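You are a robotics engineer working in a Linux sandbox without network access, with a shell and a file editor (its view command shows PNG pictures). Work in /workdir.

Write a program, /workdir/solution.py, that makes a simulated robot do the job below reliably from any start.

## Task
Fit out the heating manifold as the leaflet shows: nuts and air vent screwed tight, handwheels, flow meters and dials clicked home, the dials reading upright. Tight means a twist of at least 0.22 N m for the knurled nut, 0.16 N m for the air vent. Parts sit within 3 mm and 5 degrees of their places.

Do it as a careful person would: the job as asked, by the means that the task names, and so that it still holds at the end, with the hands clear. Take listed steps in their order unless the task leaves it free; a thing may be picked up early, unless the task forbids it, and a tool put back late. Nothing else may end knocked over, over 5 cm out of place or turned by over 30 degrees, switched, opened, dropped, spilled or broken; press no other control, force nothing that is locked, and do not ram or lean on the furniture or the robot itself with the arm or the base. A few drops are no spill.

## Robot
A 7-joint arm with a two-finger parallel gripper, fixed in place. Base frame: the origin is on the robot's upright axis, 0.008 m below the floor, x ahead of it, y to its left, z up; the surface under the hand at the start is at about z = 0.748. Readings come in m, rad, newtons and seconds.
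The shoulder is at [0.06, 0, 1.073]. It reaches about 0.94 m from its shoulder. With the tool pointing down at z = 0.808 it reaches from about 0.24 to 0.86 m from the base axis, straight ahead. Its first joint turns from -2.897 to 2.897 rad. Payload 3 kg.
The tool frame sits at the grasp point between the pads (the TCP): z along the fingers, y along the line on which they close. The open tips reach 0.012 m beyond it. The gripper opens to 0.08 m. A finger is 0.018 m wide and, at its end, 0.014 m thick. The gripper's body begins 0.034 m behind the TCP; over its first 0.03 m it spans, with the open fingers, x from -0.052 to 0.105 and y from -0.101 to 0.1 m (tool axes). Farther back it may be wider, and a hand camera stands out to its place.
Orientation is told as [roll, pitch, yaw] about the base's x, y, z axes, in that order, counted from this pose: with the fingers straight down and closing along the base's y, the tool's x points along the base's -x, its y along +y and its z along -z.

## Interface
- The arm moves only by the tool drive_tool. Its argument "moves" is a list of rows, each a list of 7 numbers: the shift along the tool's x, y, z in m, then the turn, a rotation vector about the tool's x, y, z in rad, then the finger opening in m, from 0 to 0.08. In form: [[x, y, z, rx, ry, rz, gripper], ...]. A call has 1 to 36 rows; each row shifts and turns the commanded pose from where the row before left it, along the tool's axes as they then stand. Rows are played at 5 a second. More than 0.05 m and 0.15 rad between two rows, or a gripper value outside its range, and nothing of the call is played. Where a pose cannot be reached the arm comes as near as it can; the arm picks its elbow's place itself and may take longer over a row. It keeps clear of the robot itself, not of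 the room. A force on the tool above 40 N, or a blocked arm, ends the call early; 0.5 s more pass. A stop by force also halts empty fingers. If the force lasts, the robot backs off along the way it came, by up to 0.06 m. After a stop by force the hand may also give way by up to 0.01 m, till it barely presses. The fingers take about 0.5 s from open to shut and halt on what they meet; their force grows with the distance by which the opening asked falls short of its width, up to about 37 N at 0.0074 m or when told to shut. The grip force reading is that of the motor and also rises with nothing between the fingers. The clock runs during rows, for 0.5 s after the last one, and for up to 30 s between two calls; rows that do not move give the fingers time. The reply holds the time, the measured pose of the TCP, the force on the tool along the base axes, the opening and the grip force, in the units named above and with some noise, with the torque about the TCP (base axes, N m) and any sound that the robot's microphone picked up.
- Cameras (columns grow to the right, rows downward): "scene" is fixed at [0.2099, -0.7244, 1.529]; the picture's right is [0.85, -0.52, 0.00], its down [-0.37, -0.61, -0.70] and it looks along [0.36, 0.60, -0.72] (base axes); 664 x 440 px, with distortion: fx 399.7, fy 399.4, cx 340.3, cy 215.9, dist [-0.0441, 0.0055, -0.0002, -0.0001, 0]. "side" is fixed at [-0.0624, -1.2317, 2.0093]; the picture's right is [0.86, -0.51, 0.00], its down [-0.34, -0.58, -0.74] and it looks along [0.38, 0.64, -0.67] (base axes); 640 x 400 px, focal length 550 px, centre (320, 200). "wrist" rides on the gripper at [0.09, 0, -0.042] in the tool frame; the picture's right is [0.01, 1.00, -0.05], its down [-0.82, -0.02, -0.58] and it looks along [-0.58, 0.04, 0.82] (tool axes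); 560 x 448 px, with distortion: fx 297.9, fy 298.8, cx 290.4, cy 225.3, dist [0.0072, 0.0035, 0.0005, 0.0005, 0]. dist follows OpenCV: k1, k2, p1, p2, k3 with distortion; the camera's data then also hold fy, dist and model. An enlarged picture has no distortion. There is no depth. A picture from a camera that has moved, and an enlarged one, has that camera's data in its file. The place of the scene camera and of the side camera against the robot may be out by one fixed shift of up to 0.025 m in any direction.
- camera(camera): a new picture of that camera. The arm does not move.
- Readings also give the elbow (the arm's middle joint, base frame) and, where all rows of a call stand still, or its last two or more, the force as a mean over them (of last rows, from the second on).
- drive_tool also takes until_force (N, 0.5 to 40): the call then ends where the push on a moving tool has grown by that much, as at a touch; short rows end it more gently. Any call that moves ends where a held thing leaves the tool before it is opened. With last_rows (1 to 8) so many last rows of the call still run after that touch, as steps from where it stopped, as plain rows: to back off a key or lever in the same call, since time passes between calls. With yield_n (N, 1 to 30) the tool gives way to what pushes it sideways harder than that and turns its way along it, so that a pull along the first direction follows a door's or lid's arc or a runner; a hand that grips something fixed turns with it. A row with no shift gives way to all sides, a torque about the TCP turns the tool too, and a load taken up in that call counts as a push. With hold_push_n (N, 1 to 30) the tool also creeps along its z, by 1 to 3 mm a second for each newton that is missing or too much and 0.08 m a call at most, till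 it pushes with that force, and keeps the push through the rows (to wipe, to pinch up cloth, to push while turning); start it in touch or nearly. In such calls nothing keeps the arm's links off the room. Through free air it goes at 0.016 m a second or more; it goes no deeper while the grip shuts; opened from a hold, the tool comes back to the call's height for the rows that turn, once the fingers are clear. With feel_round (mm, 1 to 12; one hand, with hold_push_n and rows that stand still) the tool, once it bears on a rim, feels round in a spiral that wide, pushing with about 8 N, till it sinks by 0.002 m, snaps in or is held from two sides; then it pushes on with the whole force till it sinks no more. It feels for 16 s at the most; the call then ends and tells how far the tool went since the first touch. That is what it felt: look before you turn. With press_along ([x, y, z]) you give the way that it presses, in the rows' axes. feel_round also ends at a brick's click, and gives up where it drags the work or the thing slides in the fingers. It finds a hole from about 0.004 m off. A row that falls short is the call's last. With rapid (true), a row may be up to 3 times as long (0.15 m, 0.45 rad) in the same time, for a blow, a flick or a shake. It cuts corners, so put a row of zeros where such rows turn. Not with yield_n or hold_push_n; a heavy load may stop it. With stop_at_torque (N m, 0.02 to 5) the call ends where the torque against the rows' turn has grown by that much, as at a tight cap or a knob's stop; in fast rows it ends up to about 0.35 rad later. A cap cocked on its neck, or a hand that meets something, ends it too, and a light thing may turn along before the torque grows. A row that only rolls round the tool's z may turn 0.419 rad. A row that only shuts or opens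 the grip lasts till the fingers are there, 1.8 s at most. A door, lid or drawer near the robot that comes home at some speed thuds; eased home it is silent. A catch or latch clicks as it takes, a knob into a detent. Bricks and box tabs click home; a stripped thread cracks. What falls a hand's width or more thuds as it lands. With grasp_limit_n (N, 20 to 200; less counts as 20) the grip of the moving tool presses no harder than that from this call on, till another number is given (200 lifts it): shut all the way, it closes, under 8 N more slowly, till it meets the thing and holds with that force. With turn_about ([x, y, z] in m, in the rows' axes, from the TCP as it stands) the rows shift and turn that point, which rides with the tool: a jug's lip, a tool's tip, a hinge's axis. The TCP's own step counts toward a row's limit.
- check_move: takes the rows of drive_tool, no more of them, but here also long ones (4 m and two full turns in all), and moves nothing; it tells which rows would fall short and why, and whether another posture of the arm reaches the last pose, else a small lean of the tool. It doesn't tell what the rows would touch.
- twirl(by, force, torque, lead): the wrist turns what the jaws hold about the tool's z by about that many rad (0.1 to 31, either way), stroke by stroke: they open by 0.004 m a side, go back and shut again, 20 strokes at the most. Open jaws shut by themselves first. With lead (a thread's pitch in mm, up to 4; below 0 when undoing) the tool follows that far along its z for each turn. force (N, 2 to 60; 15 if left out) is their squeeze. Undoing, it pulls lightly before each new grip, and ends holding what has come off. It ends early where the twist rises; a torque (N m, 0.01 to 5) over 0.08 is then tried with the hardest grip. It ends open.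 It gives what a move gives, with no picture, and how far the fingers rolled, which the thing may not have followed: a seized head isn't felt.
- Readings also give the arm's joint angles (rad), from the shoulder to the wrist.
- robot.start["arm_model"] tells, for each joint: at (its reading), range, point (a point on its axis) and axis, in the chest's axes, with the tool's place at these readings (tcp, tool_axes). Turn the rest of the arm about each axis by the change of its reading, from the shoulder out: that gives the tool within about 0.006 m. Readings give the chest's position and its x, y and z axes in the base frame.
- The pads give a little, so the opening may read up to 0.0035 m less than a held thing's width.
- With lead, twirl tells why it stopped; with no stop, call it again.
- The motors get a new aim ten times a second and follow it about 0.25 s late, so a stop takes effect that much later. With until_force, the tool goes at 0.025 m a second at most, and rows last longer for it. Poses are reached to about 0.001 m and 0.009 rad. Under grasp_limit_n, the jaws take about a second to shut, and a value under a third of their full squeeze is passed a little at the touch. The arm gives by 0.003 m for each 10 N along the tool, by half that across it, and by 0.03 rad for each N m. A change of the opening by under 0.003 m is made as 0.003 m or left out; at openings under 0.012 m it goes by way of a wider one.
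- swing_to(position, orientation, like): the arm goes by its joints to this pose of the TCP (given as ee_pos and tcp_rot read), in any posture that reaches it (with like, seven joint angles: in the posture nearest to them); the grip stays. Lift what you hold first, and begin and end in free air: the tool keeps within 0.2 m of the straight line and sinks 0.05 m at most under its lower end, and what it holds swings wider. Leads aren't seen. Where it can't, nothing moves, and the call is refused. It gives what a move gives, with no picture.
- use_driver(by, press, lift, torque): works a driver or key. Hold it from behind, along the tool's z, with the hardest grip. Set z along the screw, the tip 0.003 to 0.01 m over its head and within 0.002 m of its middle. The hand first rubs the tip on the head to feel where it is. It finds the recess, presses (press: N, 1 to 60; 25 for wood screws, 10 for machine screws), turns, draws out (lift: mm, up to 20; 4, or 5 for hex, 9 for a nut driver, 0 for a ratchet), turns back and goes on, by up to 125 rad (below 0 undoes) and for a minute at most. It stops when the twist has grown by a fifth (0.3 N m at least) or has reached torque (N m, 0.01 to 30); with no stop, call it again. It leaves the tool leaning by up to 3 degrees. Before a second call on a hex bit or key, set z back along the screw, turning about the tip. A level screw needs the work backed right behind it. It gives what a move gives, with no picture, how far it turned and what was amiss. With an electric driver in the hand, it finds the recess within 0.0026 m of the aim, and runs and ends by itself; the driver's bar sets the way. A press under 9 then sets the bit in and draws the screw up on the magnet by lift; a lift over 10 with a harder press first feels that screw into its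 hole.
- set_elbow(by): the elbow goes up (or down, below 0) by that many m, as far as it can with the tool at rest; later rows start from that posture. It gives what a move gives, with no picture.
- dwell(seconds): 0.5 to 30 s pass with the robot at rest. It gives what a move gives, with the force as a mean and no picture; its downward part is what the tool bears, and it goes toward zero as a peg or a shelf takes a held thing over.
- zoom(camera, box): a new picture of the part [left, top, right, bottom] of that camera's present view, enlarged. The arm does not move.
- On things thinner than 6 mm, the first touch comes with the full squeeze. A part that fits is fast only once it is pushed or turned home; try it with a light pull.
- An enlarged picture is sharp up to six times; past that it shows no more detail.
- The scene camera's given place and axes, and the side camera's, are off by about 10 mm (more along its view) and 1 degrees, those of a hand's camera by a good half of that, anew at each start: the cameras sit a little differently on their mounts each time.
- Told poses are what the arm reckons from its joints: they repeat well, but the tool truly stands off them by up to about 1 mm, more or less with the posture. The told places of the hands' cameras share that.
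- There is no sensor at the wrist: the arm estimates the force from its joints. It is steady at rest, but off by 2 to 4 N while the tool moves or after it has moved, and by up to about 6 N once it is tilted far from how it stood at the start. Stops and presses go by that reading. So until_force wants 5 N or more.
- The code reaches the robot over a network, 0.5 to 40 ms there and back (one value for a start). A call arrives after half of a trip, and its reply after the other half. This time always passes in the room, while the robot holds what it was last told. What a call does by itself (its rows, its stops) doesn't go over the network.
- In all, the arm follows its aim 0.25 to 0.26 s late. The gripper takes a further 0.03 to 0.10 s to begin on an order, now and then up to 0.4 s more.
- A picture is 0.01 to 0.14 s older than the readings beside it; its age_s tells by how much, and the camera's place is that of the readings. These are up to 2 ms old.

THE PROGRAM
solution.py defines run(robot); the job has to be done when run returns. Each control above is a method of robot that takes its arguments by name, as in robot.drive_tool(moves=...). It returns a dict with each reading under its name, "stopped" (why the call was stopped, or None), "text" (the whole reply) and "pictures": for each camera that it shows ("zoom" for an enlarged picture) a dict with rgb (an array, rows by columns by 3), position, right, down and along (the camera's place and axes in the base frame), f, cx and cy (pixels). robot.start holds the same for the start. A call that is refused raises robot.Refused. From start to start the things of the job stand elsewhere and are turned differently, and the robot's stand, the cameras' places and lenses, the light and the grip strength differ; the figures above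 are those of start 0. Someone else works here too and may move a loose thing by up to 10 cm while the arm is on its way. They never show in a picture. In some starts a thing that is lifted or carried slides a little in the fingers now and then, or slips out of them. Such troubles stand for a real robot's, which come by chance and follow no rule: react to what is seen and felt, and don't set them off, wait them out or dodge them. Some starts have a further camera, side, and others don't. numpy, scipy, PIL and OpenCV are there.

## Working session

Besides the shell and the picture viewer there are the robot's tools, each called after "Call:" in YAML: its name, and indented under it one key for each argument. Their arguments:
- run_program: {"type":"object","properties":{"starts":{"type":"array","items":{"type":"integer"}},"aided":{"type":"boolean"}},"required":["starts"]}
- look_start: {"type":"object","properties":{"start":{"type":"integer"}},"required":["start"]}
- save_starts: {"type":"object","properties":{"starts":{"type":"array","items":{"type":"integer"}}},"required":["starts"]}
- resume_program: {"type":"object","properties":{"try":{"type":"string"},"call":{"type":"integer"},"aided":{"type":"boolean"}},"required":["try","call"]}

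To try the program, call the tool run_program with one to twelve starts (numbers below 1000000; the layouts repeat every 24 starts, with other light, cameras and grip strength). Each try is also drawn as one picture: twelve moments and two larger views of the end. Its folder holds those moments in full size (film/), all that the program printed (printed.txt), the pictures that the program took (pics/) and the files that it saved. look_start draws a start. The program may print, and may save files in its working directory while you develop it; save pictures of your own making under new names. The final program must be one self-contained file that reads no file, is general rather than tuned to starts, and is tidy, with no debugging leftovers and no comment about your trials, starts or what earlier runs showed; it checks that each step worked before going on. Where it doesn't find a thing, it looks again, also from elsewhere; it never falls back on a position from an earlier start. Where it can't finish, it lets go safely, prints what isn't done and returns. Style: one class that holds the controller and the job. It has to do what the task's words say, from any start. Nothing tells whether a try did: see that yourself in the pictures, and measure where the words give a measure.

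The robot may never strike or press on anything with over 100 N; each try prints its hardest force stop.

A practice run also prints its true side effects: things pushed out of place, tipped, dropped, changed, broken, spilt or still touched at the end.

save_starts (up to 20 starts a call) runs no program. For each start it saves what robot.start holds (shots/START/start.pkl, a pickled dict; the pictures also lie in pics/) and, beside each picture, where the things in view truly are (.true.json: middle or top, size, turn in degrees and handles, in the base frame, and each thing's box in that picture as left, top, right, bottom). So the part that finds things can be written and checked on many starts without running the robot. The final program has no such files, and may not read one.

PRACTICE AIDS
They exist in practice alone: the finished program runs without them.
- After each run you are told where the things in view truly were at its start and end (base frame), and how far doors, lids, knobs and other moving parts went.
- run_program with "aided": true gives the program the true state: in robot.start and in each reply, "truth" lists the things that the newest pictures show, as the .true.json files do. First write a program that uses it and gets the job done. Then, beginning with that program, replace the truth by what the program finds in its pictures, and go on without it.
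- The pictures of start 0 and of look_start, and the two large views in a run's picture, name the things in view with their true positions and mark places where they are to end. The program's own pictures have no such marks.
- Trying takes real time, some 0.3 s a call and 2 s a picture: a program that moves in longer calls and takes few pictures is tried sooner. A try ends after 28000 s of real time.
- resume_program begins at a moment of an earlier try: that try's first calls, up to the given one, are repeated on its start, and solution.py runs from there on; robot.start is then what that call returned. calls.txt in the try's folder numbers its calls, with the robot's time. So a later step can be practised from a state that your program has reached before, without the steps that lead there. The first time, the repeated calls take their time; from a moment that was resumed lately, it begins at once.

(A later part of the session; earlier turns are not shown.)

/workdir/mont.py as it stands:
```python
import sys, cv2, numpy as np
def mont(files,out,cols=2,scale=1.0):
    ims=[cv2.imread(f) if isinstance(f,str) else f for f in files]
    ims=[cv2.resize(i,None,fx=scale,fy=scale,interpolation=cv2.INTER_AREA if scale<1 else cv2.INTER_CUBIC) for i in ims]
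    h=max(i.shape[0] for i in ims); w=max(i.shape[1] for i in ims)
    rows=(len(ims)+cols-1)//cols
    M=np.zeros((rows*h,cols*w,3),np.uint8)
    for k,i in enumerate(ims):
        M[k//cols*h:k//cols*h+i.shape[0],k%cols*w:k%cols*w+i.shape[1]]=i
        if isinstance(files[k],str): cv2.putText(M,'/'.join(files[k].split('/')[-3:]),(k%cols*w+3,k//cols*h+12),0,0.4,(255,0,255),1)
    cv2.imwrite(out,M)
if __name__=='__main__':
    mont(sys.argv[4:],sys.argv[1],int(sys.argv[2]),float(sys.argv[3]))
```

Call:
run_program:
  starts: [0,24,48]
  aided: true

```text
start 0: the program crashed; ended at 47 s after 28 calls; force stops 0; side effects: none; picture: runs/008_start0/film.png
truly, at the start (base frame, m): valve insert middle [0.727, 0.046, 0.77], turned -150.0 degrees; valve insert middle [0.79, 0.072, 0.77], turned 141.0 degrees; valve insert middle [0.605, 0.261, 0.77], turned 123.0 degrees; knurled nut middle [0.798, 0.294, 0.755], turned 23.0 degrees; knurled nut middle [0.504, 0.197, 0.755], turned 8.0 degrees; knurled nut middle [0.847, 0.111, 0.755], turned 170.0 degrees; blue handwheel middle [0.561, -0.478, 0.759], turned -93.0 degrees; green handwheel middle [0.578, -0.319, 0.759], turned -96.0 degrees; yellow handwheel middle [0.548, -0.397, 0.759], turned -95.0 degrees; flow meter middle [0.472, -0.283, 0.759], turned 150.0 degrees; flow meter middle [0.744, -0.178, 0.759], turned 139.0 degrees; flow meter middle [0.475, -0.503, 0.759], turned 11.0 degrees; pressure gauge middle [0.55, 0.108, 0.767], turned 68.0 degrees; dial thermometer middle [0.355, -0.475, 0.767], turned -15.0 degrees; air vent middle [0.487, -0.377, 0.764], turned -106.0 degrees; valve block middle [0.687, 0.196, 0.757], turned -110.0 degrees
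truly, at the end (base frame, m): valve insert middle [0.727, 0.046, 0.77], turned -150.0 degrees; valve insert middle [0.79, 0.072, 0.77], turned 141.0 degrees; valve insert middle [0.605, 0.261, 0.77], turned 123.0 degrees; knurled nut middle [0.798, 0.294, 0.755], turned 23.0 degrees; knurled nut middle [0.504, 0.197, 0.755], turned 8.0 degrees; knurled nut middle [0.847, 0.111, 0.755], turned 170.0 degrees; blue handwheel middle [0.561, -0.478, 0.759], turned -93.0 degrees; green handwheel middle [0.578, -0.319, 0.759], turned -96.0 degrees; yellow handwheel middle [0.548, -0.397, 0.759], turned -95.0 degrees; flow meter middle [0.472, -0.283, 0.759], turned 150.0 degrees; flow meter middle [0.744, -0.178, 0.759], turned 139.0 degrees; flow meter middle [0.475, -0.503, 0.759], turned 11.0 degrees; pressure gauge middle [0.55, 0.108, 0.767], turned 68.0 degrees; dial thermometer middle [0.355, -0.475, 0.767], turned -15.0 degrees; air vent middle [0.487, -0.377, 0.764], turned -106.0 degrees; valve block middle [0.687, 0.196, 0.757], turned -110.0 degrees
   like [ 0.86  0.37 -0.    2.05  0.    0.73 -0.  ] 1.3
0.03 0 0 11.8 [0.06, -0.1, -0.03] None
   like [ 0.86  0.51 -0.    1.76  0.    1.17 -0.  ] 1.0
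0.03 0 0.3 14.0 [-0.1, 0.11, -0.07] None
   like [ 0.86  0.72 -0.    1.41  0.    1.61 -0.  ] 1.0
0.03 0 0.6 14.7 [-0.03, 0.06, -0.1] None
   like [ 0.86  0.92 -0.    1.1   0.    1.92 -0.  ] 0.9
0.03 0 0.8 14.6 [-0.16, 0.0, -0.16] None
   like [ 0.86  1.14 -0.    0.74  0.    2.21 -0.  ] 0.9
0.03 0 0.95 15.3 [-0.24, 0.11, -0.14] None
no ik [0.45 0.45 0.9 ]
   ! {'out of reach, approached as far as the arm can': 'row 1 (row 1: the arm is stretched; short by 0.004 m and 0.017 rad)'}
Traceback (most recent call last):
  File "solution.py", line 139, in run
    if abs(b.p[1]-0.1125)<.002: touch(b,[.45,.45,.748])
                                ~~~~~^^^^^^^^^^^^^^^^^^
  File "solution.py", line 112, in touch
    b.line(b.cp+[0,0,.08],b.cR,wait=0); b.swing(Q+Z*.9,R); b.line(Q+Z*(P[2]+h+.007),R,.02); b.line(Q+Z*(P[2]+h-.015),R,.001,0,until_force=6)
                                                                                            ~~~~~~^^^^^^^^^^^^^^^^^^^^^^^^^^^^^^^^^^^^^^^^^^
  File "solution.py", line 97, in line
    t=s.last['t']; r=s.take(s.r.drive_tool(moves=rows+[[0]*6+[s.g]]*wait,**kw)); s.rep('line %d'%n,t)
                            ~~~~~~~~~~~~~~^^^^^^^^^^^^^^^^^^^^^^^^^^^^^^^^^^^^
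Refused: the rows must be a list of 1 to 36 entries

start 24: the program crashed; ended at 47 s after 28 calls; force stops 0; side effects: none; picture: runs/008_start24/film.png
truly, at the start (base frame, m): valve insert middle [0.727, 0.046, 0.77], turned -150.0 degrees; valve insert middle [0.79, 0.072, 0.77], turned 141.0 degrees; valve insert middle [0.605, 0.261, 0.77], turned 123.0 degrees; knurled nut middle [0.798, 0.294, 0.755], turned 23.0 degrees; knurled nut middle [0.504, 0.197, 0.755], turned 8.0 degrees; knurled nut middle [0.847, 0.111, 0.755], turned 170.0 degrees; blue handwheel middle [0.561, -0.478, 0.759], turned -93.0 degrees; green handwheel middle [0.578, -0.319, 0.759], turned -96.0 degrees; yellow handwheel middle [0.548, -0.397, 0.759], turned -95.0 degrees; flow meter middle [0.472, -0.283, 0.759], turned 150.0 degrees; flow meter middle [0.744, -0.178, 0.759], turned 139.0 degrees; flow meter middle [0.475, -0.503, 0.759], turned 11.0 degrees; pressure gauge middle [0.55, 0.108, 0.767], turned 68.0 degrees; dial thermometer middle [0.354, -0.475, 0.767], turned -15.0 degrees; air vent middle [0.486, -0.377, 0.764], turned -106.0 degrees
truly, at the end (base frame, m): valve insert middle [0.727, 0.046, 0.77], turned -150.0 degrees; valve insert middle [0.79, 0.072, 0.77], turned 141.0 degrees; valve insert middle [0.605, 0.261, 0.77], turned 123.0 degrees; knurled nut middle [0.798, 0.294, 0.755], turned 23.0 degrees; knurled nut middle [0.504, 0.197, 0.755], turned 8.0 degrees; knurled nut middle [0.847, 0.111, 0.755], turned 170.0 degrees; blue handwheel middle [0.561, -0.478, 0.759], turned -93.0 degrees; green handwheel middle [0.578, -0.319, 0.759], turned -96.0 degrees; yellow handwheel middle [0.548, -0.397, 0.759], turned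 -95.0 degrees; flow meter middle [0.472, -0.283, 0.759], turned 150.0 degrees; flow meter middle [0.744, -0.178, 0.759], turned 139.0 degrees; flow meter middle [0.475, -0.503, 0.759], turned 11.0 degrees; pressure gauge middle [0.55, 0.108, 0.767], turned 68.0 degrees; dial thermometer middle [0.354, -0.475, 0.767], turned -15.0 degrees; air vent middle [0.486, -0.377, 0.764], turned -106.0 degrees; valve block middle [0.687, 0.196, 0.757], turned -110.0 degrees
   like [ 0.86  0.37 -0.    2.05  0.    0.73 -0.  ] 1.3
0.03 0 0 12.5 [-0.07, 0.09, 0.19] None
   like [ 0.86  0.51 -0.    1.76  0.    1.17 -0.  ] 0.9
0.03 0 0.3 14.6 [0.14, -0.02, -0.03] None
   like [ 0.86  0.72 -0.    1.41  0.    1.61 -0.  ] 1.0
0.03 0 0.6 15.1 [0.05, 0.43, -0.12] None
   like [ 0.86  0.92 -0.    1.1   0.    1.92 -0.  ] 0.8
0.03 0 0.8 15.0 [-0.11, 0.42, 0.02] None
   like [ 0.86  1.14 -0.    0.74  0.    2.21 -0.  ] 1.0
0.03 0 0.95 15.3 [0.06, 0.28, -0.03] None
no ik [0.45 0.45 0.9 ]
   ! {'out of reach, approached as far as the arm can': 'row 1 (row 1: the arm is stretched; short by 0.004 m and 0.017 rad)'}
Traceback (most recent call last):
  File "solution.py", line 140, in run
    elif abs(b.p[1]+0.2575)<.002: touch(b,[.45,.45,.748])
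                                  ~~~~~^^^^^^^^^^^^^^^^^^
  File "solution.py", line 112, in touch
    b.line(b.cp+[0,0,.08],b.cR,wait=0); b.swing(Q+Z*.9,R); b.line(Q+Z*(P[2]+h+.007),R,.02); b.line(Q+Z*(P[2]+h-.015),R,.001,0,until_force=6)
                                                                                            ~~~~~~^^^^^^^^^^^^^^^^^^^^^^^^^^^^^^^^^^^^^^^^^^
  File "solution.py", line 97, in line
    t=s.last['t']; r=s.take(s.r.drive_tool(moves=rows+[[0]*6+[s.g]]*wait,**kw)); s.rep('line %d'%n,t)
                            ~~~~~~~~~~~~~~^^^^^^^^^^^^^^^^^^^^^^^^^^^^^^^^^^^^
Refused: the rows must be a list of 1 to 36 entries

start 48: the program crashed; ended at 120 s after 86 calls; force stops 0; side effects: none; picture: runs/008_start48/film.png
truly, at the start (base frame, m): valve insert middle [0.727, 0.046, 0.77], turned -150.0 degrees; valve insert middle [0.79, 0.072, 0.77], turned 141.0 degrees; valve insert middle [0.605, 0.261, 0.77], turned 123.0 degrees; knurled nut middle [0.798, 0.294, 0.755], turned 23.0 degrees; knurled nut middle [0.504, 0.197, 0.755], turned 8.0 degrees; knurled nut middle [0.847, 0.111, 0.755], turned 170.0 degrees; blue handwheel middle [0.561, -0.478, 0.759], turned -93.0 degrees; green handwheel middle [0.578, -0.319, 0.759], turned -96.0 degrees; yellow handwheel middle [0.548, -0.397, 0.759], turned -95.0 degrees; flow meter middle [0.472, -0.283, 0.759], turned 150.0 degrees; flow meter middle [0.744, -0.178, 0.759], turned 139.0 degrees; flow meter middle [0.475, -0.503, 0.759], turned 11.0 degrees; pressure gauge middle [0.55, 0.108, 0.767], turned 68.0 degrees; dial thermometer middle [0.354, -0.475, 0.767], turned -15.0 degrees; air vent middle [0.486, -0.377, 0.764], turned -106.0 degrees; valve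 block middle [0.687, 0.196, 0.757], turned -110.0 degrees
truly, at the end (base frame, m): valve insert middle [0.727, 0.046, 0.77], turned -150.0 degrees; valve insert middle [0.79, 0.072, 0.77], turned 141.0 degrees; valve insert middle [0.637, -0.05, 0.77], turned 139.0 degrees; knurled nut middle [0.798, 0.294, 0.755], turned 23.0 degrees; knurled nut middle [0.493, 0.137, 0.755], turned 10.0 degrees; knurled nut middle [0.847, 0.111, 0.755], turned 170.0 degrees; blue handwheel middle [0.561, -0.478, 0.759], turned -93.0 degrees; green handwheel middle [0.578, -0.319, 0.759], turned -96.0 degrees; yellow handwheel middle [0.548, -0.397, 0.759], turned -95.0 degrees; flow meter middle [0.472, -0.283, 0.759], turned 150.0 degrees; flow meter middle [0.744, -0.178, 0.759], turned 139.0 degrees; flow meter middle [0.475, -0.503, 0.759], turned 11.0 degrees; pressure gauge middle [0.55, 0.108, 0.767], turned 68.0 degrees; dial thermometer middle [0.59, 0.025, 0.828], turned -16.0 degrees; air vent middle [0.486, -0.377, 0.764], turned -106.0 degrees; valve block middle [0.687, 0.196, 0.757], turned -110.0 degrees
}
grip 0.065 [0.5863, 0.0261, 0.8418] F [-0.1, -0.6, -0.3] o 0.0653 0.0 t 62.7  {'mean force': [-0.26, -0.48, -0.24]}
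{'name': 'dial thermometer', 'centre': [0.59, 0.025, 0.828], 'size': [0.044, 0.044, 0.04], 'yaw': -16.0, 'tilt': 0, 'foot_top_z': [0.809, 0.848]}
grip 0 [0.6089, 0.2597, 0.7842] F [0.1, -2.1, 0.7] o 0.0115 28.1 t 71.1  {'mean force': [0.09, -2.07, 0.38]}
off -0.003 before [ 0.3 -3.2  3.9] after [-0.1 -2.8  0.3] [0.2, -0.8, 0.6] True
off -0.002 before [ 1.6 -3.2  3.6] after [ 1.1 -2.8  0.1] [-0.3, 0.0, 0.1] True
off -0.001 before [ 1.2 -2.8  4. ] after [ 1.7 -2.4  0.1] [0.4, -0.9, -0.1] True
off 0.003 before [ 6.1 -2.8  3.7] after [ 6.  -2.4  0.5] [0.3, -1.1, 1.8] True
off 0.002 before [ 4.7 -3.1  3.5] after [ 4.7 -2.8  0.3] [0.1, -1.0, 0.6] True
off 0.001 before [ 4.3 -2.5  3.5] after [ 4.2 -2.   0.2] [-0.3, -1.1, 0.8] True
off 0 before [ 3.7 -2.7  3.8] after [ 2.8 -2.9  0. ] [-0.8, -1.9, 0.8] True
grip 0.035 [0.6582, -0.0476, 0.8644] F [-0.4, -0.9, -1.7] o 0.0354 0.0 t 104.5  {'mean force': [-0.5, -0.96, -1.72]}
grip 0 [0.5069, 0.1978, 0.7614] F [-0.3, -0.7, 0.9] o 0.0 20.6 t 114.0  {'mean force': [-0.45, -0.57, 1.01]}
Traceback (most recent call last):
  File "solution.py", line 141, in run
    else: fits(b)
          ~~~~^^^
  File "solution.py", line 131, in fits
    get(b,'knurled nut',[.5,.2],.055,.014); T=MP(-.06,.04,.075+.031+.014); b.line(T+Z*.05,b.cR); capture(b,T,.037,offs); b.grip(.05);  print(b.truth('knurled nut',T))
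                                                                                                 ~~~~~~~^^^^^^^^^^^^^^^
  File "solution.py", line 116, in capture
    b.line(T+Z*.004+ex*o,b.cR,.02); p=b.p; b.line(T+ex*o-Z*depth,b.cR,.001,0,until_force=7)
                                           ~~~~~~^^^^^^^^^^^^^^^^^^^^^^^^^^^^^^^^^^^^^^^^^^
  File "solution.py", line 97, in line
    t=s.last['t']; r=s.take(s.r.drive_tool(moves=rows+[[0]*6+[s.g]]*wait,**kw)); s.rep('line %d'%n,t)
                            ~~~~~~~~~~~~~~^^^^^^^^^^^^^^^^^^^^^^^^^^^^^^^^^^^^
Refused: the rows must be a list of 1 to 36 entries
```

```bash
cd /workdir; cut -c1-230 runs/008_start48/printed.txt | head -34
```

```text
grip 0 [0.3535, -0.4743, 0.7829] F [-0.8, -0.9, 0.3] o 0.0428 28.0 t 11.5  {'mean force': [-0.72, -0.88, 0.32]}
off -0.003 before [-2.6 -0.6  3.7] after [-1.9 -0.4 -0.7] [0.5, -2.7, 1.6] True
off -0.002 before [-2.5 -0.3  3.8] after [-1.3  0.  -1.7] [0.2, -1.7, -1.2] True
off -0.001 before [-0.9 -0.7  4.8] after [-0.9  0.3 -8.1] [-0.1, -0.7, 1.6] False
off 0.003 before [ 3.1 -0.3  3.6] after [ 3.1 -0.3  1.1] [0.0, 0.7, 0.2] True
off 0.002 before [ 1.8 -0.5  3.7] after [ 1.4 -0.3  0.7] [0.1, -1.8, 1.5] True
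off 0.001 before [ 1.1 -0.6  2.8] after [-0.3  0.  -0.8] [0.4, -1.2, 2.0] True
off 0 before [-0.2 -0.   3.9] after [-0.6  0.  -8.3] [1.9, -0.4, 1.2] False
[ 0.00006955  0.000483   -0.0128    ]
   ! {'heard': 'snap'}
[ 0.00106955  0.000783   -0.0164    ] {'name': 'dial thermometer', 'centre': [0.59, 0.025, 0.828], 'size': [0.044, 0.044, 0.04], 'yaw': -16.0, 'tilt': 0, 'foot_top_z': [0.809, 0.848]}
   > 58.7 [0.588, 0.0253, 0.842] [-0.002, -0.004, -0.136] F [2.5, 0.1, 1.7] M [0.22, 0.0, 0.68] o 0.043 28.2  {'mean force': [2.6, 0.22, 1.7]}
   > 60.0 [0.5868, 0.0258, 0.8419] [0.0, -0.001, -0.199] F [-0.3, 4.3, 1.6] M [-0.02, 0.21, 0.49] o 0.0432 28.1  {'mean force': [0.04, 3.9, 1.33]}
   > 61.4 [0.5864, 0.0261, 0.8419] [0.0, 0.004, -0.258] F [-1.2, 4.3, 0.8] M [-0.06, 0.12, 0.46] o 0.0435 28.0  {'mean force': [-1.22, 4.13, 0.67]}
grip 0.065 [0.5863, 0.0261, 0.8418] F [-0.1, -0.6, -0.3] o 0.0653 0.0 t 62.7  {'mean force': [-0.26, -0.48, -0.24]}
{'name': 'dial thermometer', 'centre': [0.59, 0.025, 0.828], 'size': [0.044, 0.044, 0.04], 'yaw': -16.0, 'tilt': 0, 'foot_top_z': [0.809, 0.848]}
grip 0 [0.6089, 0.2597, 0.7842] F [0.1, -2.1, 0.7] o 0.0115 28.1 t 71.1  {'mean force': [0.09, -2.07, 0.38]}
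off -0.003 before [ 0.3 -3.2  3.9] after [-0.1 -2.8  0.3] [0.2, -0.8, 0.6] True
off -0.002 before [ 1.6 -3.2  3.6] after [ 1.1 -2.8  0.1] [-0.3, 0.0, 0.1] True
off -0.001 before [ 1.2 -2.8  4. ] after [ 1.7 -2.4  0.1] [0.4, -0.9, -0.1] True
off 0.003 before [ 6.1 -2.8  3.7] after [ 6.  -2.4  0.5] [0.3, -1.1, 1.8] True
off 0.002 before [ 4.7 -3.1  3.5] after [ 4.7 -2.8  0.3] [0.1, -1.0, 0.6] True
off 0.001 before [ 4.3 -2.5  3.5] after [ 4.2 -2.   0.2] [-0.3, -1.1, 0.8] True
off 0 before [ 3.7 -2.7  3.8] after [ 2.8 -2.9  0. ] [-0.8, -1.9, 0.8] True
grip 0.035 [0.6582, -0.0476, 0.8644] F [-0.4, -0.9, -1.7] o 0.0354 0.0 t 104.5  {'mean force': [-0.5, -0.96, -1.72]}
grip 0 [0.5069, 0.1978, 0.7614] F [-0.3, -0.7, 0.9] o 0.0 20.6 t 114.0  {'mean force': [-0.45, -0.57, 1.01]}
Traceback (most recent call last):
  File "solution.py", line 141, in run
    else: fits(b)
          ~~~~^^^
```

```bash
cd /workdir && ls && ls exp runs shots && cat exp/kin.py exp/c.py exp/base.py vt.py truth.py
```

```text
cal0.py
exp
lm.py
mont.py
pics
prof.py
runs
shots
solution.py
start0
tmp
truth.py
vt.py
exp:
ax.py
base.py
c.py
e1.py
e2.py
e3.py
e4.py
e5.py
kin.py
m0.py

runs:
002_start0
004_start0
005_start0
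006_start0
006_start24
006_start48
007_start0
008_start0
008_start24
008_start48

shots:
0
1
10
11
2
24
25
26
27
28
29
3
30
31
32
33
34
35
4
5
6
7
8
9
S=np.array([.06,0,1.073])
LIM=np.array([[-2.86234, 2.86234], [-1.72788, 1.72788], [-2.86234, 2.86234], [0.10472, 3.03687], [-2.86234, 2.86234], [-0.57596, 3.12414], [-3.64774, 2.07694]])
def turn(axis,a):
    a=np.asarray(a,float); i,j=(axis+1)%3,(axis+2)%3
    R=np.zeros(a.shape+(3,3)); R[...,axis,axis]=1; R[...,i,i]=R[...,j,j]=np.cos(a); R[...,j,i]=np.sin(a); R[...,i,j]=-np.sin(a); return R
def fk(q):
    q=np.asarray(q,float).T
    R3=turn(2,q[0])@turn(1,q[1])@turn(2,q[2]); E=S+R3@[.0825,0,.316]; R4=R3@turn(1,q[3]); W=E+R4@[-.0825,0,.384]
    R6=R4@turn(2,q[4])@turn(1,q[5]); return W+R6@[-.088,0,.207],R6@turn(2,q[6]),E,W
def ik(p,R):
    u=R.T@(p-S)-[0,0,.207]; d=np.array([.1,.2,.35,.5,.7,.95,1.25]); psi=np.r_[0,d,-d,np.pi/2]; psi=np.r_[psi,psi+np.pi]
    q7=np.tile(psi-np.arctan2(u[1],u[0]),2); sg=np.repeat([1,-1],len(psi))
    v=turn(2,q7)@u+[.088,0,0]; l1,l2=np.hypot(.0825,.316),np.hypot(.0825,.384)
    with np.errstate(invalid='ignore'):
        q4=np.arccos(((v*v).sum(1)-l1*l1-l2*l2)/(2*l1*l2))+np.arctan2(.0825,.316)+np.arctan2(.0825,.384)
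        w=turn(1,-q4)@[.0825,0,.316]+[-.0825,0,.384]; s5=-v[:,1]/w[:,0]; c5=sg*np.sqrt(1-s5*s5)
    q5=np.arctan2(s5,c5); q6=np.arctan2(w[:,0]*c5,w[:,2])-np.arctan2(v[:,0],v[:,2])
    R3=R@turn(2,-q7)@turn(1,-q6)@turn(2,-q5)@turn(1,-q4)
    Q=np.concatenate([np.c_[np.arctan2(k*R3[:,1,2],k*R3[:,0,2]),k*np.arccos(np.clip(R3[:,2,2],-1,1)),np.arctan2(k*R3[:,2,1],-k*R3[:,2,0]),q4,q5,q6,q7] for k in (1,-1)])
    mid=LIM.mean(1); Q=(Q-mid+np.pi)%(2*np.pi)+mid-np.pi
    return Q[((Q>LIM[:,0]+.05)&(Q<LIM[:,1]-.05)).all(1)]
class C(B):
    def __init__(s,r): B.__init__(s,r); s.cp,s.cR=s.p.copy(),s.R.copy()
    def line(s,p,R,step=.045,wait=2,dr=4,**kw):
        p=np.array(p,float); p0,R_=s.cp.copy(),s.cR.copy(); rv=Rot.from_matrix(R_.T@R).as_rotvec()
        n=max(1,int(np.ceil(max(np.linalg.norm(p-p0)/step,np.linalg.norm(rv)/.14)))); rows=[]
        for i in range(1,n+1):
            d=np.round(s.cR.T@(p0+(p-p0)*i/n-s.cp),4); w=np.round(Rot.from_matrix(s.cR.T@R_@Rot.from_rotvec(rv*i/n).as_matrix()).as_rotvec(),dr)
            s.cp=s.cp+s.cR@d; s.cR=s.cR@Rot.from_rotvec(w).as_matrix(); rows.append([*map(float,d),*map(float,w),s.g])
        t=s.last['t']; r=s.take(s.r.drive_tool(moves=rows+[[0]*6+[s.g]]*wait,**kw)); s.rep('line %d'%n,t)
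    def rep(s,w,t): r=s.last; print(w,round(r['t']-t,1),np.round((s.p-s.cp)*1000,1),np.round(Rot.from_matrix(s.cR.T@s.R).as_rotvec()*1000),np.round(r['joint angles'],2),'fk',np.round((fk(r['joint angles'])[0]-s.p)*1000,1),r['force'],r['stopped'],{k:v for k,v in s.extra(r).items() if k!='mean force'})
    def swing(s,p,R,alt=0):
        p=np.array(p,float); Q=ik(p,R)
        if not len(Q): print('no ik',p); return
        q=Q[np.argmin(-fk(Q)[2][:,2]*10+np.abs(Q[:,2]-alt)+.2*np.abs(Q[:,4]))]; t=s.last['t']; t0=time.time()
        try: s.take(s.r.swing_to(position=p.tolist(),orientation=Rot.from_matrix(R@R0).as_euler('xyz').tolist(),like=q.tolist()))
        except s.r.Refused as e: print('refused',e,np.round(q,2)); return
        s.cp,s.cR=p,R; print('   like',np.round(q,2),round(time.time()-t0,1)); s.rep('swing',t); s.take(s.r.dwell(seconds=.5)); s.rep('dw',t)
    def rep(s,w,t):
        if s.last['stopped'] or any('reach' in k for k in s.last): s.cp=s.p.copy()
        if 'heard' in s.last or any('reach' in k for k in s.last): print('   !',s.extra(s.last))
import numpy as np, time, pickle, os, sys
from scipy.spatial.transform import Rotation as Rot
R0=np.diag([-1.,1,-1])
def RPY(r,p,y): return Rot.from_euler('xyz',[r,p,y]).as_matrix()@R0
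class B:
    def __init__(s,robot):
        s.r=robot; s.take(robot.start); s.g=robot.start['opening']; s.log=[]
    def take(s,r):
        s.last=r; s.p=np.array(r['ee_pos'],float); s.R=RPY(*r['tcp_rot']); return r
    def rows(s,way,step=0.045,turn=0.14):
        p,R=s.p,s.R; rows=[]
        for p1,R1 in way:
            p1=np.array(p1,float); rv=Rot.from_matrix(R.T@R1).as_rotvec()
            n=max(1,int(np.ceil(max(np.linalg.norm(p1-p)/step,np.linalg.norm(rv)/turn))))
            for i in range(n):
                Ri=R@Rot.from_rotvec(rv*i/n).as_matrix()
                rows.append([*map(float,Ri.T@(p1-p)/n),*map(float,rv/n),float(s.g)])
            p,R=p1,R1
        return rows
    def go(s,p,R=None,step=0.045,turn=0.14,v=True,**kw):
        R=s.R if R is None else R
        rows=s.rows([(p,R)],step,turn)
        for i in range(0,len(rows),36):
            t=time.time()
            r=s.take(s.r.drive_tool(moves=rows[i:i+36],**kw))
            if r['stopped']: break
        if v: print('go',np.round(p,4),'err',np.round((s.p-p)*1000,1),np.round(Rot.from_matrix(R.T@s.R).as_rotvec(),4),'F',r['force'],'M',r['moment'],'o',r['opening'],r['grasp_force'],'t',r['t'],(r['stopped'] or '')[:45],s.extra(r))
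        return r
    def extra(s,r):
        return {k:v for k,v in r.items() if 'stopped' not in k and k not in ('stopped','text','t','ee_pos','tcp_rot','force','moment','opening','grasp_force','joint angles','elbow','chest position','chest axes','pictures','truth',"joints allow a turn about the tool's z of")}
    def grip(s,g,n=1,**kw):
        s.g=g; r=s.take(s.r.drive_tool(moves=[[0,0,0,0,0,0,g]]*n,**kw)); print('grip',g,r['ee_pos'],'F',r['force'],'o',r['opening'],r['grasp_force'],'t',r['t'],(r['stopped'] or '')[:45],s.extra(r)); return r
    def pic(s,cam='wrist',box=None,tag=''):
        r=s.r.camera(camera=cam) if box is None else s.r.zoom(camera=cam,box=[int(b) for b in box])
        pc=r['pictures'][cam if box is None else 'zoom']
        s.log.append(dict(pc,tag=tag,cam=cam,p=s.p,R=s.R,q=s.last['joint angles'],opening=s.last['opening'],truth=r.get('truth')))
        return pc
    def proj(s,pc,P):
        d=np.array(P)-pc['position']; z=d@pc['along']
        return np.array([pc['cx']+pc['f']*(d@pc['right'])/z,pc['cy']+pc['f']*(d@pc['down'])/z]),z
    def zoomat(s,cam,pc,P,half,tag=''):
        u,z=s.proj(pc,P); h=half*pc['f']/z; H,W=pc['rgb'].shape[:2]; w=h*W/H
        u=np.clip(u,[w,h],[W-w,H-h])
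        return s.pic(cam,[u[0]-w,u[1]-h,u[0]+w,u[1]+h],tag)
    def save(s): pickle.dump(s.log,open('log.pkl','wb'))
    def truth(s,name,near=None):
        T=[t for t in s.r.camera(camera='scene')['truth'] if t['name']==name]
        if near is not None: T.sort(key=lambda t:np.linalg.norm(np.array(t['centre'])[:2]-near[:2]))
        return T[0]
    def at(s,p,R=None,**kw):
        R=s.R if R is None else R
        s.go(p,R,v=False,**kw); s.take(s.r.dwell(seconds=0.5)); s.go(p,R,v=False); r=s.take(s.r.dwell(seconds=0.5))
        print('at',np.round(p,4),np.round((s.p-p)*1000,1),r['force'],r['opening'])
    def show(s,r):
        s.take(r); print('   >',r['t'],r['ee_pos'],r['tcp_rot'],'F',r['force'],'M',r['moment'],'o',r['opening'],r['grasp_force'],(r['stopped'] or '')[:45],s.extra(r)); return r
    def dz(s,d,n=1,**kw):
        return s.show(s.r.drive_tool(moves=[[0,0,d/n,0,0,0,s.g]]*n,**kw))
import numpy as np, cv2, pickle
from scipy.spatial.transform import Rotation as Rot
from scipy.optimize import least_squares
from mont import mont
np.set_printoptions(precision=4,suppress=True,linewidth=170)
def pose(pc,c=np.zeros(6)):
    R=np.c_[pc['right'],pc['down'],pc['along']]; U,_,V=np.linalg.svd(R); R=U@V
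    return pc['position']+R@c[:3], R@Rot.from_rotvec(c[3:]).as_matrix()
def K(pc): return np.array([[pc['f'],0,pc['cx']-.5],[0,pc.get('fy',pc['f']),pc['cy']-.5],[0,0,1]]), np.array(pc.get('dist',np.zeros(5)),float)
def proj(pc,P,c=np.zeros(6)):
    p,R=pose(pc,c); P=np.asarray(P,float); d=(P-p)@R
    x,y=d[...,0]/d[...,2],d[...,1]/d[...,2]
    M,(k1,k2,p1,p2,k3)=K(pc); r=x*x+y*y; g=1+r*(k1+r*(k2+r*k3))
    return np.stack([M[0,0]*(x*g+2*p1*x*y+p2*(r+2*x*x))+M[0,2],M[1,1]*(y*g+p1*(r+2*y*y)+2*p2*x*y)+M[1,2]],-1)
def ray(pc,u,c=np.zeros(6)):
    p,R=pose(pc,c); M,D=K(pc); n=cv2.undistortPoints(np.array(u,float).reshape(-1,1,2),M,D).reshape(-1,2)
    d=np.c_[n,np.ones(len(n))]@R.T; return p,d/np.linalg.norm(d,axis=1)[:,None]
def onz(pc,u,z,c=np.zeros(6)):
    p,d=ray(pc,u,c); return p+d*((z-p[2])/d[:,2])[:,None]
def tri(obs,c=np.zeros(6)):
    A=np.zeros((3,3));b=np.zeros(3)
    for pc,u in obs:
        p,d=ray(pc,u,c); M=np.eye(3)-np.outer(d,d); A+=M;b+=M@p
    return np.linalg.solve(A,b)
def ortho(pc,O,ex,ey,nx,ny,res,c=np.zeros(6)):
    X,Y=np.meshgrid(np.arange(-nx,nx+1)*res,np.arange(-ny,ny+1)*res)
    u=proj(pc,O+X[...,None]*np.array(ex)+Y[...,None]*np.array(ey),c).astype(np.float32)
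    return cv2.remap(pc['rgb'],u[...,0],u[...,1],cv2.INTER_CUBIC)
def grid(im,res,step=0.005,lab=2):
    im=np.ascontiguousarray(im[...,::-1]); ny,nx=im.shape[0]//2,im.shape[1]//2; ov=im.copy()
    for k in range(-100,101):
        q=int(round(k*step/res))
        cv2.line(ov,(nx+q,0),(nx+q,2*ny),(255,0,255) if k%lab==0 else (255,255,0),1);cv2.line(ov,(0,ny+q),(2*nx,ny+q),(255,0,255) if k%lab==0 else (255,255,0),1)
    im=cv2.addWeighted(im,.7,ov,.3,0)
    for k in range(-100,101,lab):
        q=int(round(k*step/res)); cv2.putText(im,str(round(k*step*1000)),(nx+q-8,10),0,.35,(255,255,255));cv2.putText(im,str(-round(k*step*1000)),(0,ny+q+3),0,.35,(255,255,255))
    return im
import json,glob,pickle,sys
import numpy as np
def things(s):
    out=[]
    for f in sorted(glob.glob(f'shots/{s}/pics/*.true.json')):
        for t in json.load(open(f))['things']:
            if not any(o['name']==t['name'] and o.get('centre')==t.get('centre') for o in out): out.append(t)
    return out
if __name__=='__main__':
  for s in map(int,sys.argv[1:]):
    d=pickle.load(open(f'shots/{s}/start.pkl','rb'))
    w=d['pictures']['wrist']
    print('==',s,d['ee_pos'],d['tcp_rot'],d['joint angles'],d['chest position'],list(d['pictures']),w['rgb'].shape,w['f'],w['dist'])
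    for t in things(s):
        print('  ',t['name'][:14],t.get('centre'),t['size'],t['yaw'],t['tilt'],[k for k in t if k not in('name','centre','size','yaw','tilt','foot_top_z','box')] or '')
```

View /workdir/start0/pics/000_scene.png

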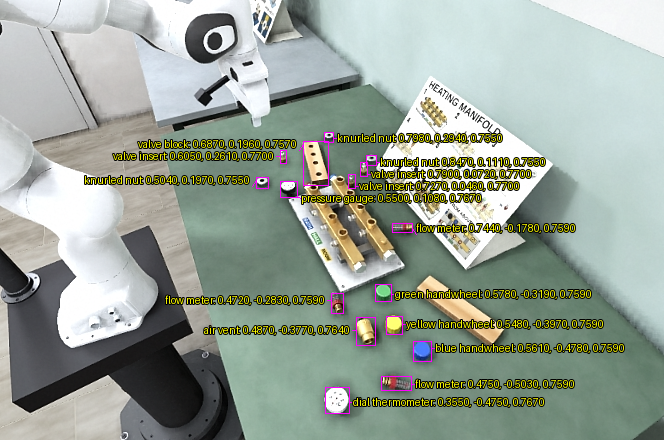

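```bash
cd /workdir && python3 mont.py tmp/a.png 3 1 $(for i in 0 1 2 3 4 5 6 7 8 9 10 11; do echo shots/$i/pics/000_scene.png; done) && python3 mont.py tmp/b.png 4 0.85 $(for i in 0 1 2 3 4 5 6 7 8 9 10 11; do echo shots/$i/pics/000_wrist.png; done); ls runs/002_start0/pics shots/0/pics; cat mont.py; cat shots/0/pics/000_scene.true.json | head -60; python3 truth.py 0 1
```

```text
runs/002_start0/pics:
000_scene.json
000_scene.png
000_side.json
000_side.png
000_wrist.json
000_wrist.png
001_zoom.json
001_zoom.png
002_zoom.json
002_zoom.png
003_zoom.json
003_zoom.png
004_zoom.json
004_zoom.png
005_zoom.json
005_zoom.png
006_zoom.json
006_zoom.png
007_zoom.json
007_zoom.png
008_zoom.json
008_zoom.png
009_zoom.json
009_zoom.png
010_zoom.json
010_zoom.png
011_zoom.json
011_zoom.png
012_zoom.json
012_zoom.png

shots/0/pics:
000_scene.json
000_scene.png
000_scene.true.json
000_side.json
000_side.png
000_side.true.json
000_wrist.json
000_wrist.png
000_wrist.true.json
import sys, cv2, numpy as np
def mont(files,out,cols=2,scale=1.0):
    ims=[cv2.imread(f) if isinstance(f,str) else f for f in files]
    ims=[cv2.resize(i,None,fx=scale,fy=scale,interpolation=cv2.INTER_AREA if scale<1 else cv2.INTER_CUBIC) for i in ims]
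    h=max(i.shape[0] for i in ims); w=max(i.shape[1] for i in ims)
    rows=(len(ims)+cols-1)//cols
    M=np.zeros((rows*h,cols*w,3),np.uint8)
    for k,i in enumerate(ims):
        M[k//cols*h:k//cols*h+i.shape[0],k%cols*w:k%cols*w+i.shape[1]]=i
        if isinstance(files[k],str): cv2.putText(M,'/'.join(files[k].split('/')[-3:]),(k%cols*w+3,k//cols*h+12),0,0.4,(255,0,255),1)
    cv2.imwrite(out,M)
if __name__=='__main__':
    mont(sys.argv[4:],sys.argv[1],int(sys.argv[2]),float(sys.argv[3]))
{"time_s": 0.0, "things": [{"name": "valve insert", "centre": [0.727, 0.046, 0.77], "size": [0.021, 0.021, 0.046], "yaw": -150.0, "tilt": 0, "foot_top_z": [0.748, 0.793], "box": [348, 174, 355, 188]}, {"name": "valve insert", "centre": [0.79, 0.072, 0.77], "size": [0.021, 0.021, 0.046], "yaw": 141.0, "tilt": 0, "foot_top_z": [0.748, 0.793], "box": [360, 162, 367, 176]}, {"name": "valve insert", "centre": [0.605, 0.261, 0.77], "size": [0.021, 0.021, 0.046], "yaw": 123.0, "tilt": 0, "foot_top_z": [0.748, 0.793], "box": [280, 150, 286, 163]}, {"name": "knurled nut", "centre": [0.798, 0.294, 0.755], "size": [0.032, 0.032, 0.015], "yaw": 23.0, "tilt": 0, "foot_top_z": [0.748, 0.763], "box": [324, 132, 333, 142]}, {"name": "knurled nut", "centre": [0.504, 0.197, 0.755], "size": [0.032, 0.032, 0.015], "yaw": 8.0, "tilt": 0, "foot_top_z": [0.748, 0.763], "box": [256, 177, 268, 188]}, {"name": "knurled nut", "centre": [0.847, 0.111, 0.755], "size": [0.032, 0.032, 0.015], "yaw": 170.0, "tilt": 0, "foot_top_z": [0.748, 0.763], "box": [366, 155, 376, 165]}, {"name": "blue handwheel", "centre": [0.561, -0.478, 0.759], "size": [0.034, 0.034, 0.022], "yaw": -93.0, "tilt": 0, "foot_top_z": [0.748, 0.77], "box": [413, 341, 431, 361]}, {"name": "green handwheel", "centre": [0.578, -0.319, 0.759], "size":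 [0.034, 0.034, 0.022], "yaw": -96.0, "tilt": 0, "foot_top_z": [0.748, 0.77], "box": [375, 284, 391, 301]}, {"name": "yellow handwheel", "centre": [0.548, -0.397, 0.759], "size": [0.034, 0.034, 0.022], "yaw": -95.0, "tilt": 0, "foot_top_z": [0.748, 0.77], "box": [386, 316, 402, 334]}, {"name": "flow meter", "centre": [0.472, -0.283, 0.759], "size": [0.024, 0.024, 0.056], "yaw": 150.0, "tilt": 99, "foot_top_z": [0.738, 0.78], "box": [331, 293, 343, 313]}, {"name": "flow meter", "centre": [0.744, -0.178, 0.759], "size": [0.024, 0.024, 0.056], "yaw": 139.0, "tilt": 99, "foot_top_z": [0.743, 0.775], "box": [392, 223, 412, 232]}, {"name": "flow meter", "centre": [0.475, -0.503, 0.759], "size": [0.024, 0.024, 0.056], "yaw": 11.0, "tilt": 99, "foot_top_z": [0.741, 0.778], "box": [381, 376, 411, 390]}, {"name": "pressure gauge", "centre": [0.55, 0.108, 0.767], "size": [0.044, 0.044, 0.04], "yaw": 68.0, "tilt": 0, "foot_top_z": [0.748, 0.787], "box": [280, 181, 297, 197]}, {"name": "dial thermometer", "centre": [0.355, -0.475, 0.767], "size": [0.044, 0.044, 0.04], "yaw": -15.0, "tilt": 0, "foot_top_z": [0.748, 0.787], "box": [325, 387, 349, 413]}, {"name": "air vent", "centre": [0.487, -0.377, 0.764], "size": [0.032, 0.032, 0.055], "yaw": -106.0, "tilt": 90, "foot_top_z": [0.748, 0.78], "box": [356, 317, 375, 345]}, {"name": "valve block", "centre": [0.687, 0.196, 0.757], "size": [0.2, 0.05, 0.018], "yaw": -110.0, "tilt": 0, "foot_top_z": [0.748, 0.766], "box": [303, 141, 328, 185]}]}== 0 [0.4745, 0.1125, 1.0521] [0.0, 0.0, 0.0] [0.628, -0.354, -0.347, 2.477, -0.14, 1.005, 0.377] [-0.0, 0.0001, 1.073] ['scene', 'wrist', 'side'] (448, 560, 3) 297.9 [0.0072 0.0035 0.0005 0.0005 0.    ]
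   valve insert [0.727, 0.046, 0.77] [0.021, 0.021, 0.046] -150.0 0 
   valve insert [0.79, 0.072, 0.77] [0.021, 0.021, 0.046] 141.0 0 
   valve insert [0.605, 0.261, 0.77] [0.021, 0.021, 0.046] 123.0 0 
   knurled nut [0.798, 0.294, 0.755] [0.032, 0.032, 0.015] 23.0 0 
   knurled nut [0.504, 0.197, 0.755] [0.032, 0.032, 0.015] 8.0 0 
   knurled nut [0.847, 0.111, 0.755] [0.032, 0.032, 0.015] 170.0 0 
   blue handwheel [0.561, -0.478, 0.759] [0.034, 0.034, 0.022] -93.0 0 
   green handwhee [0.578, -0.319, 0.759] [0.034, 0.034, 0.022] -96.0 0 
   yellow handwhe [0.548, -0.397, 0.759] [0.034, 0.034, 0.022] -95.0 0 
   flow meter [0.472, -0.283, 0.759] [0.024, 0.024, 0.056] 150.0 99 
   flow meter [0.744, -0.178, 0.759] [0.024, 0.024, 0.056] 139.0 99 
   flow meter [0.475, -0.503, 0.759] [0.024, 0.024, 0.056] 11.0 99 
   pressure gauge [0.55, 0.108, 0.767] [0.044, 0.044, 0.04] 68.0 0 
   dial thermomet [0.355, -0.475, 0.767] [0.044, 0.044, 0.04] -15.0 0 
   air vent [0.487, -0.377, 0.764] [0.032, 0.032, 0.055] -106.0 90 
   valve block [0.687, 0.196, 0.757] [0.2, 0.05, 0.018] -110.0 0 
== 1 [0.4093, 0.0403, 1.0243] [0.0, 0.002, 0.002] [0.106, -0.559, 0.009, 2.742, 0.007, 0.96, 0.108] [0.0001, -0.0, 1.0728] ['scene', 'wrist', 'side'] (448, 560, 3) 293.4 [-0.0007 -0.0117 -0.0019 -0.0009  0.    ]
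   valve insert [0.787, 0.322, 0.764] [0.02, 0.02, 0.043] -65.0 0 
   valve insert [0.599, 0.379, 0.764] [0.02, 0.02, 0.043] 126.0 0 
   valve insert [0.752, 0.378, 0.764] [0.02, 0.02, 0.043] -39.0 0 
   knurled nut [0.773, 0.259, 0.75] [0.03, 0.03, 0.014] 62.0 0 
   knurled nut [0.575, 0.551, 0.75] [0.03, 0.03, 0.014] -128.0 0 
   knurled nut [0.488, 0.337, 0.75] [0.03, 0.03, 0.014] -116.0 0 
   blue handwheel [0.492, -0.118, 0.753] [0.032, 0.032, 0.021] -90.0 0 
   green handwhee [0.62, -0.113, 0.753] [0.032, 0.032, 0.021] -105.0 0 
   yellow handwhe [0.587, -0.182, 0.753] [0.032, 0.032, 0.021] -74.0 0 
   flow meter [0.883, -0.254, 0.753] [0.023, 0.023, 0.052] 47.0 99 
   flow meter [0.809, 0.018, 0.753] [0.023, 0.023, 0.052] -82.0 99 
   flow meter [0.886, -0.204, 0.753] [0.023, 0.023, 0.052] -104.0 99 
   pressure gauge [0.773, 0.139, 0.761] [0.041, 0.041, 0.037] 21.0 0 
   dial thermomet [0.54, -0.266, 0.761] [0.041, 0.041, 0.037] 102.0 0 
   air vent [0.461, -0.246, 0.758] [0.03, 0.03, 0.052] -92.0 90 
```

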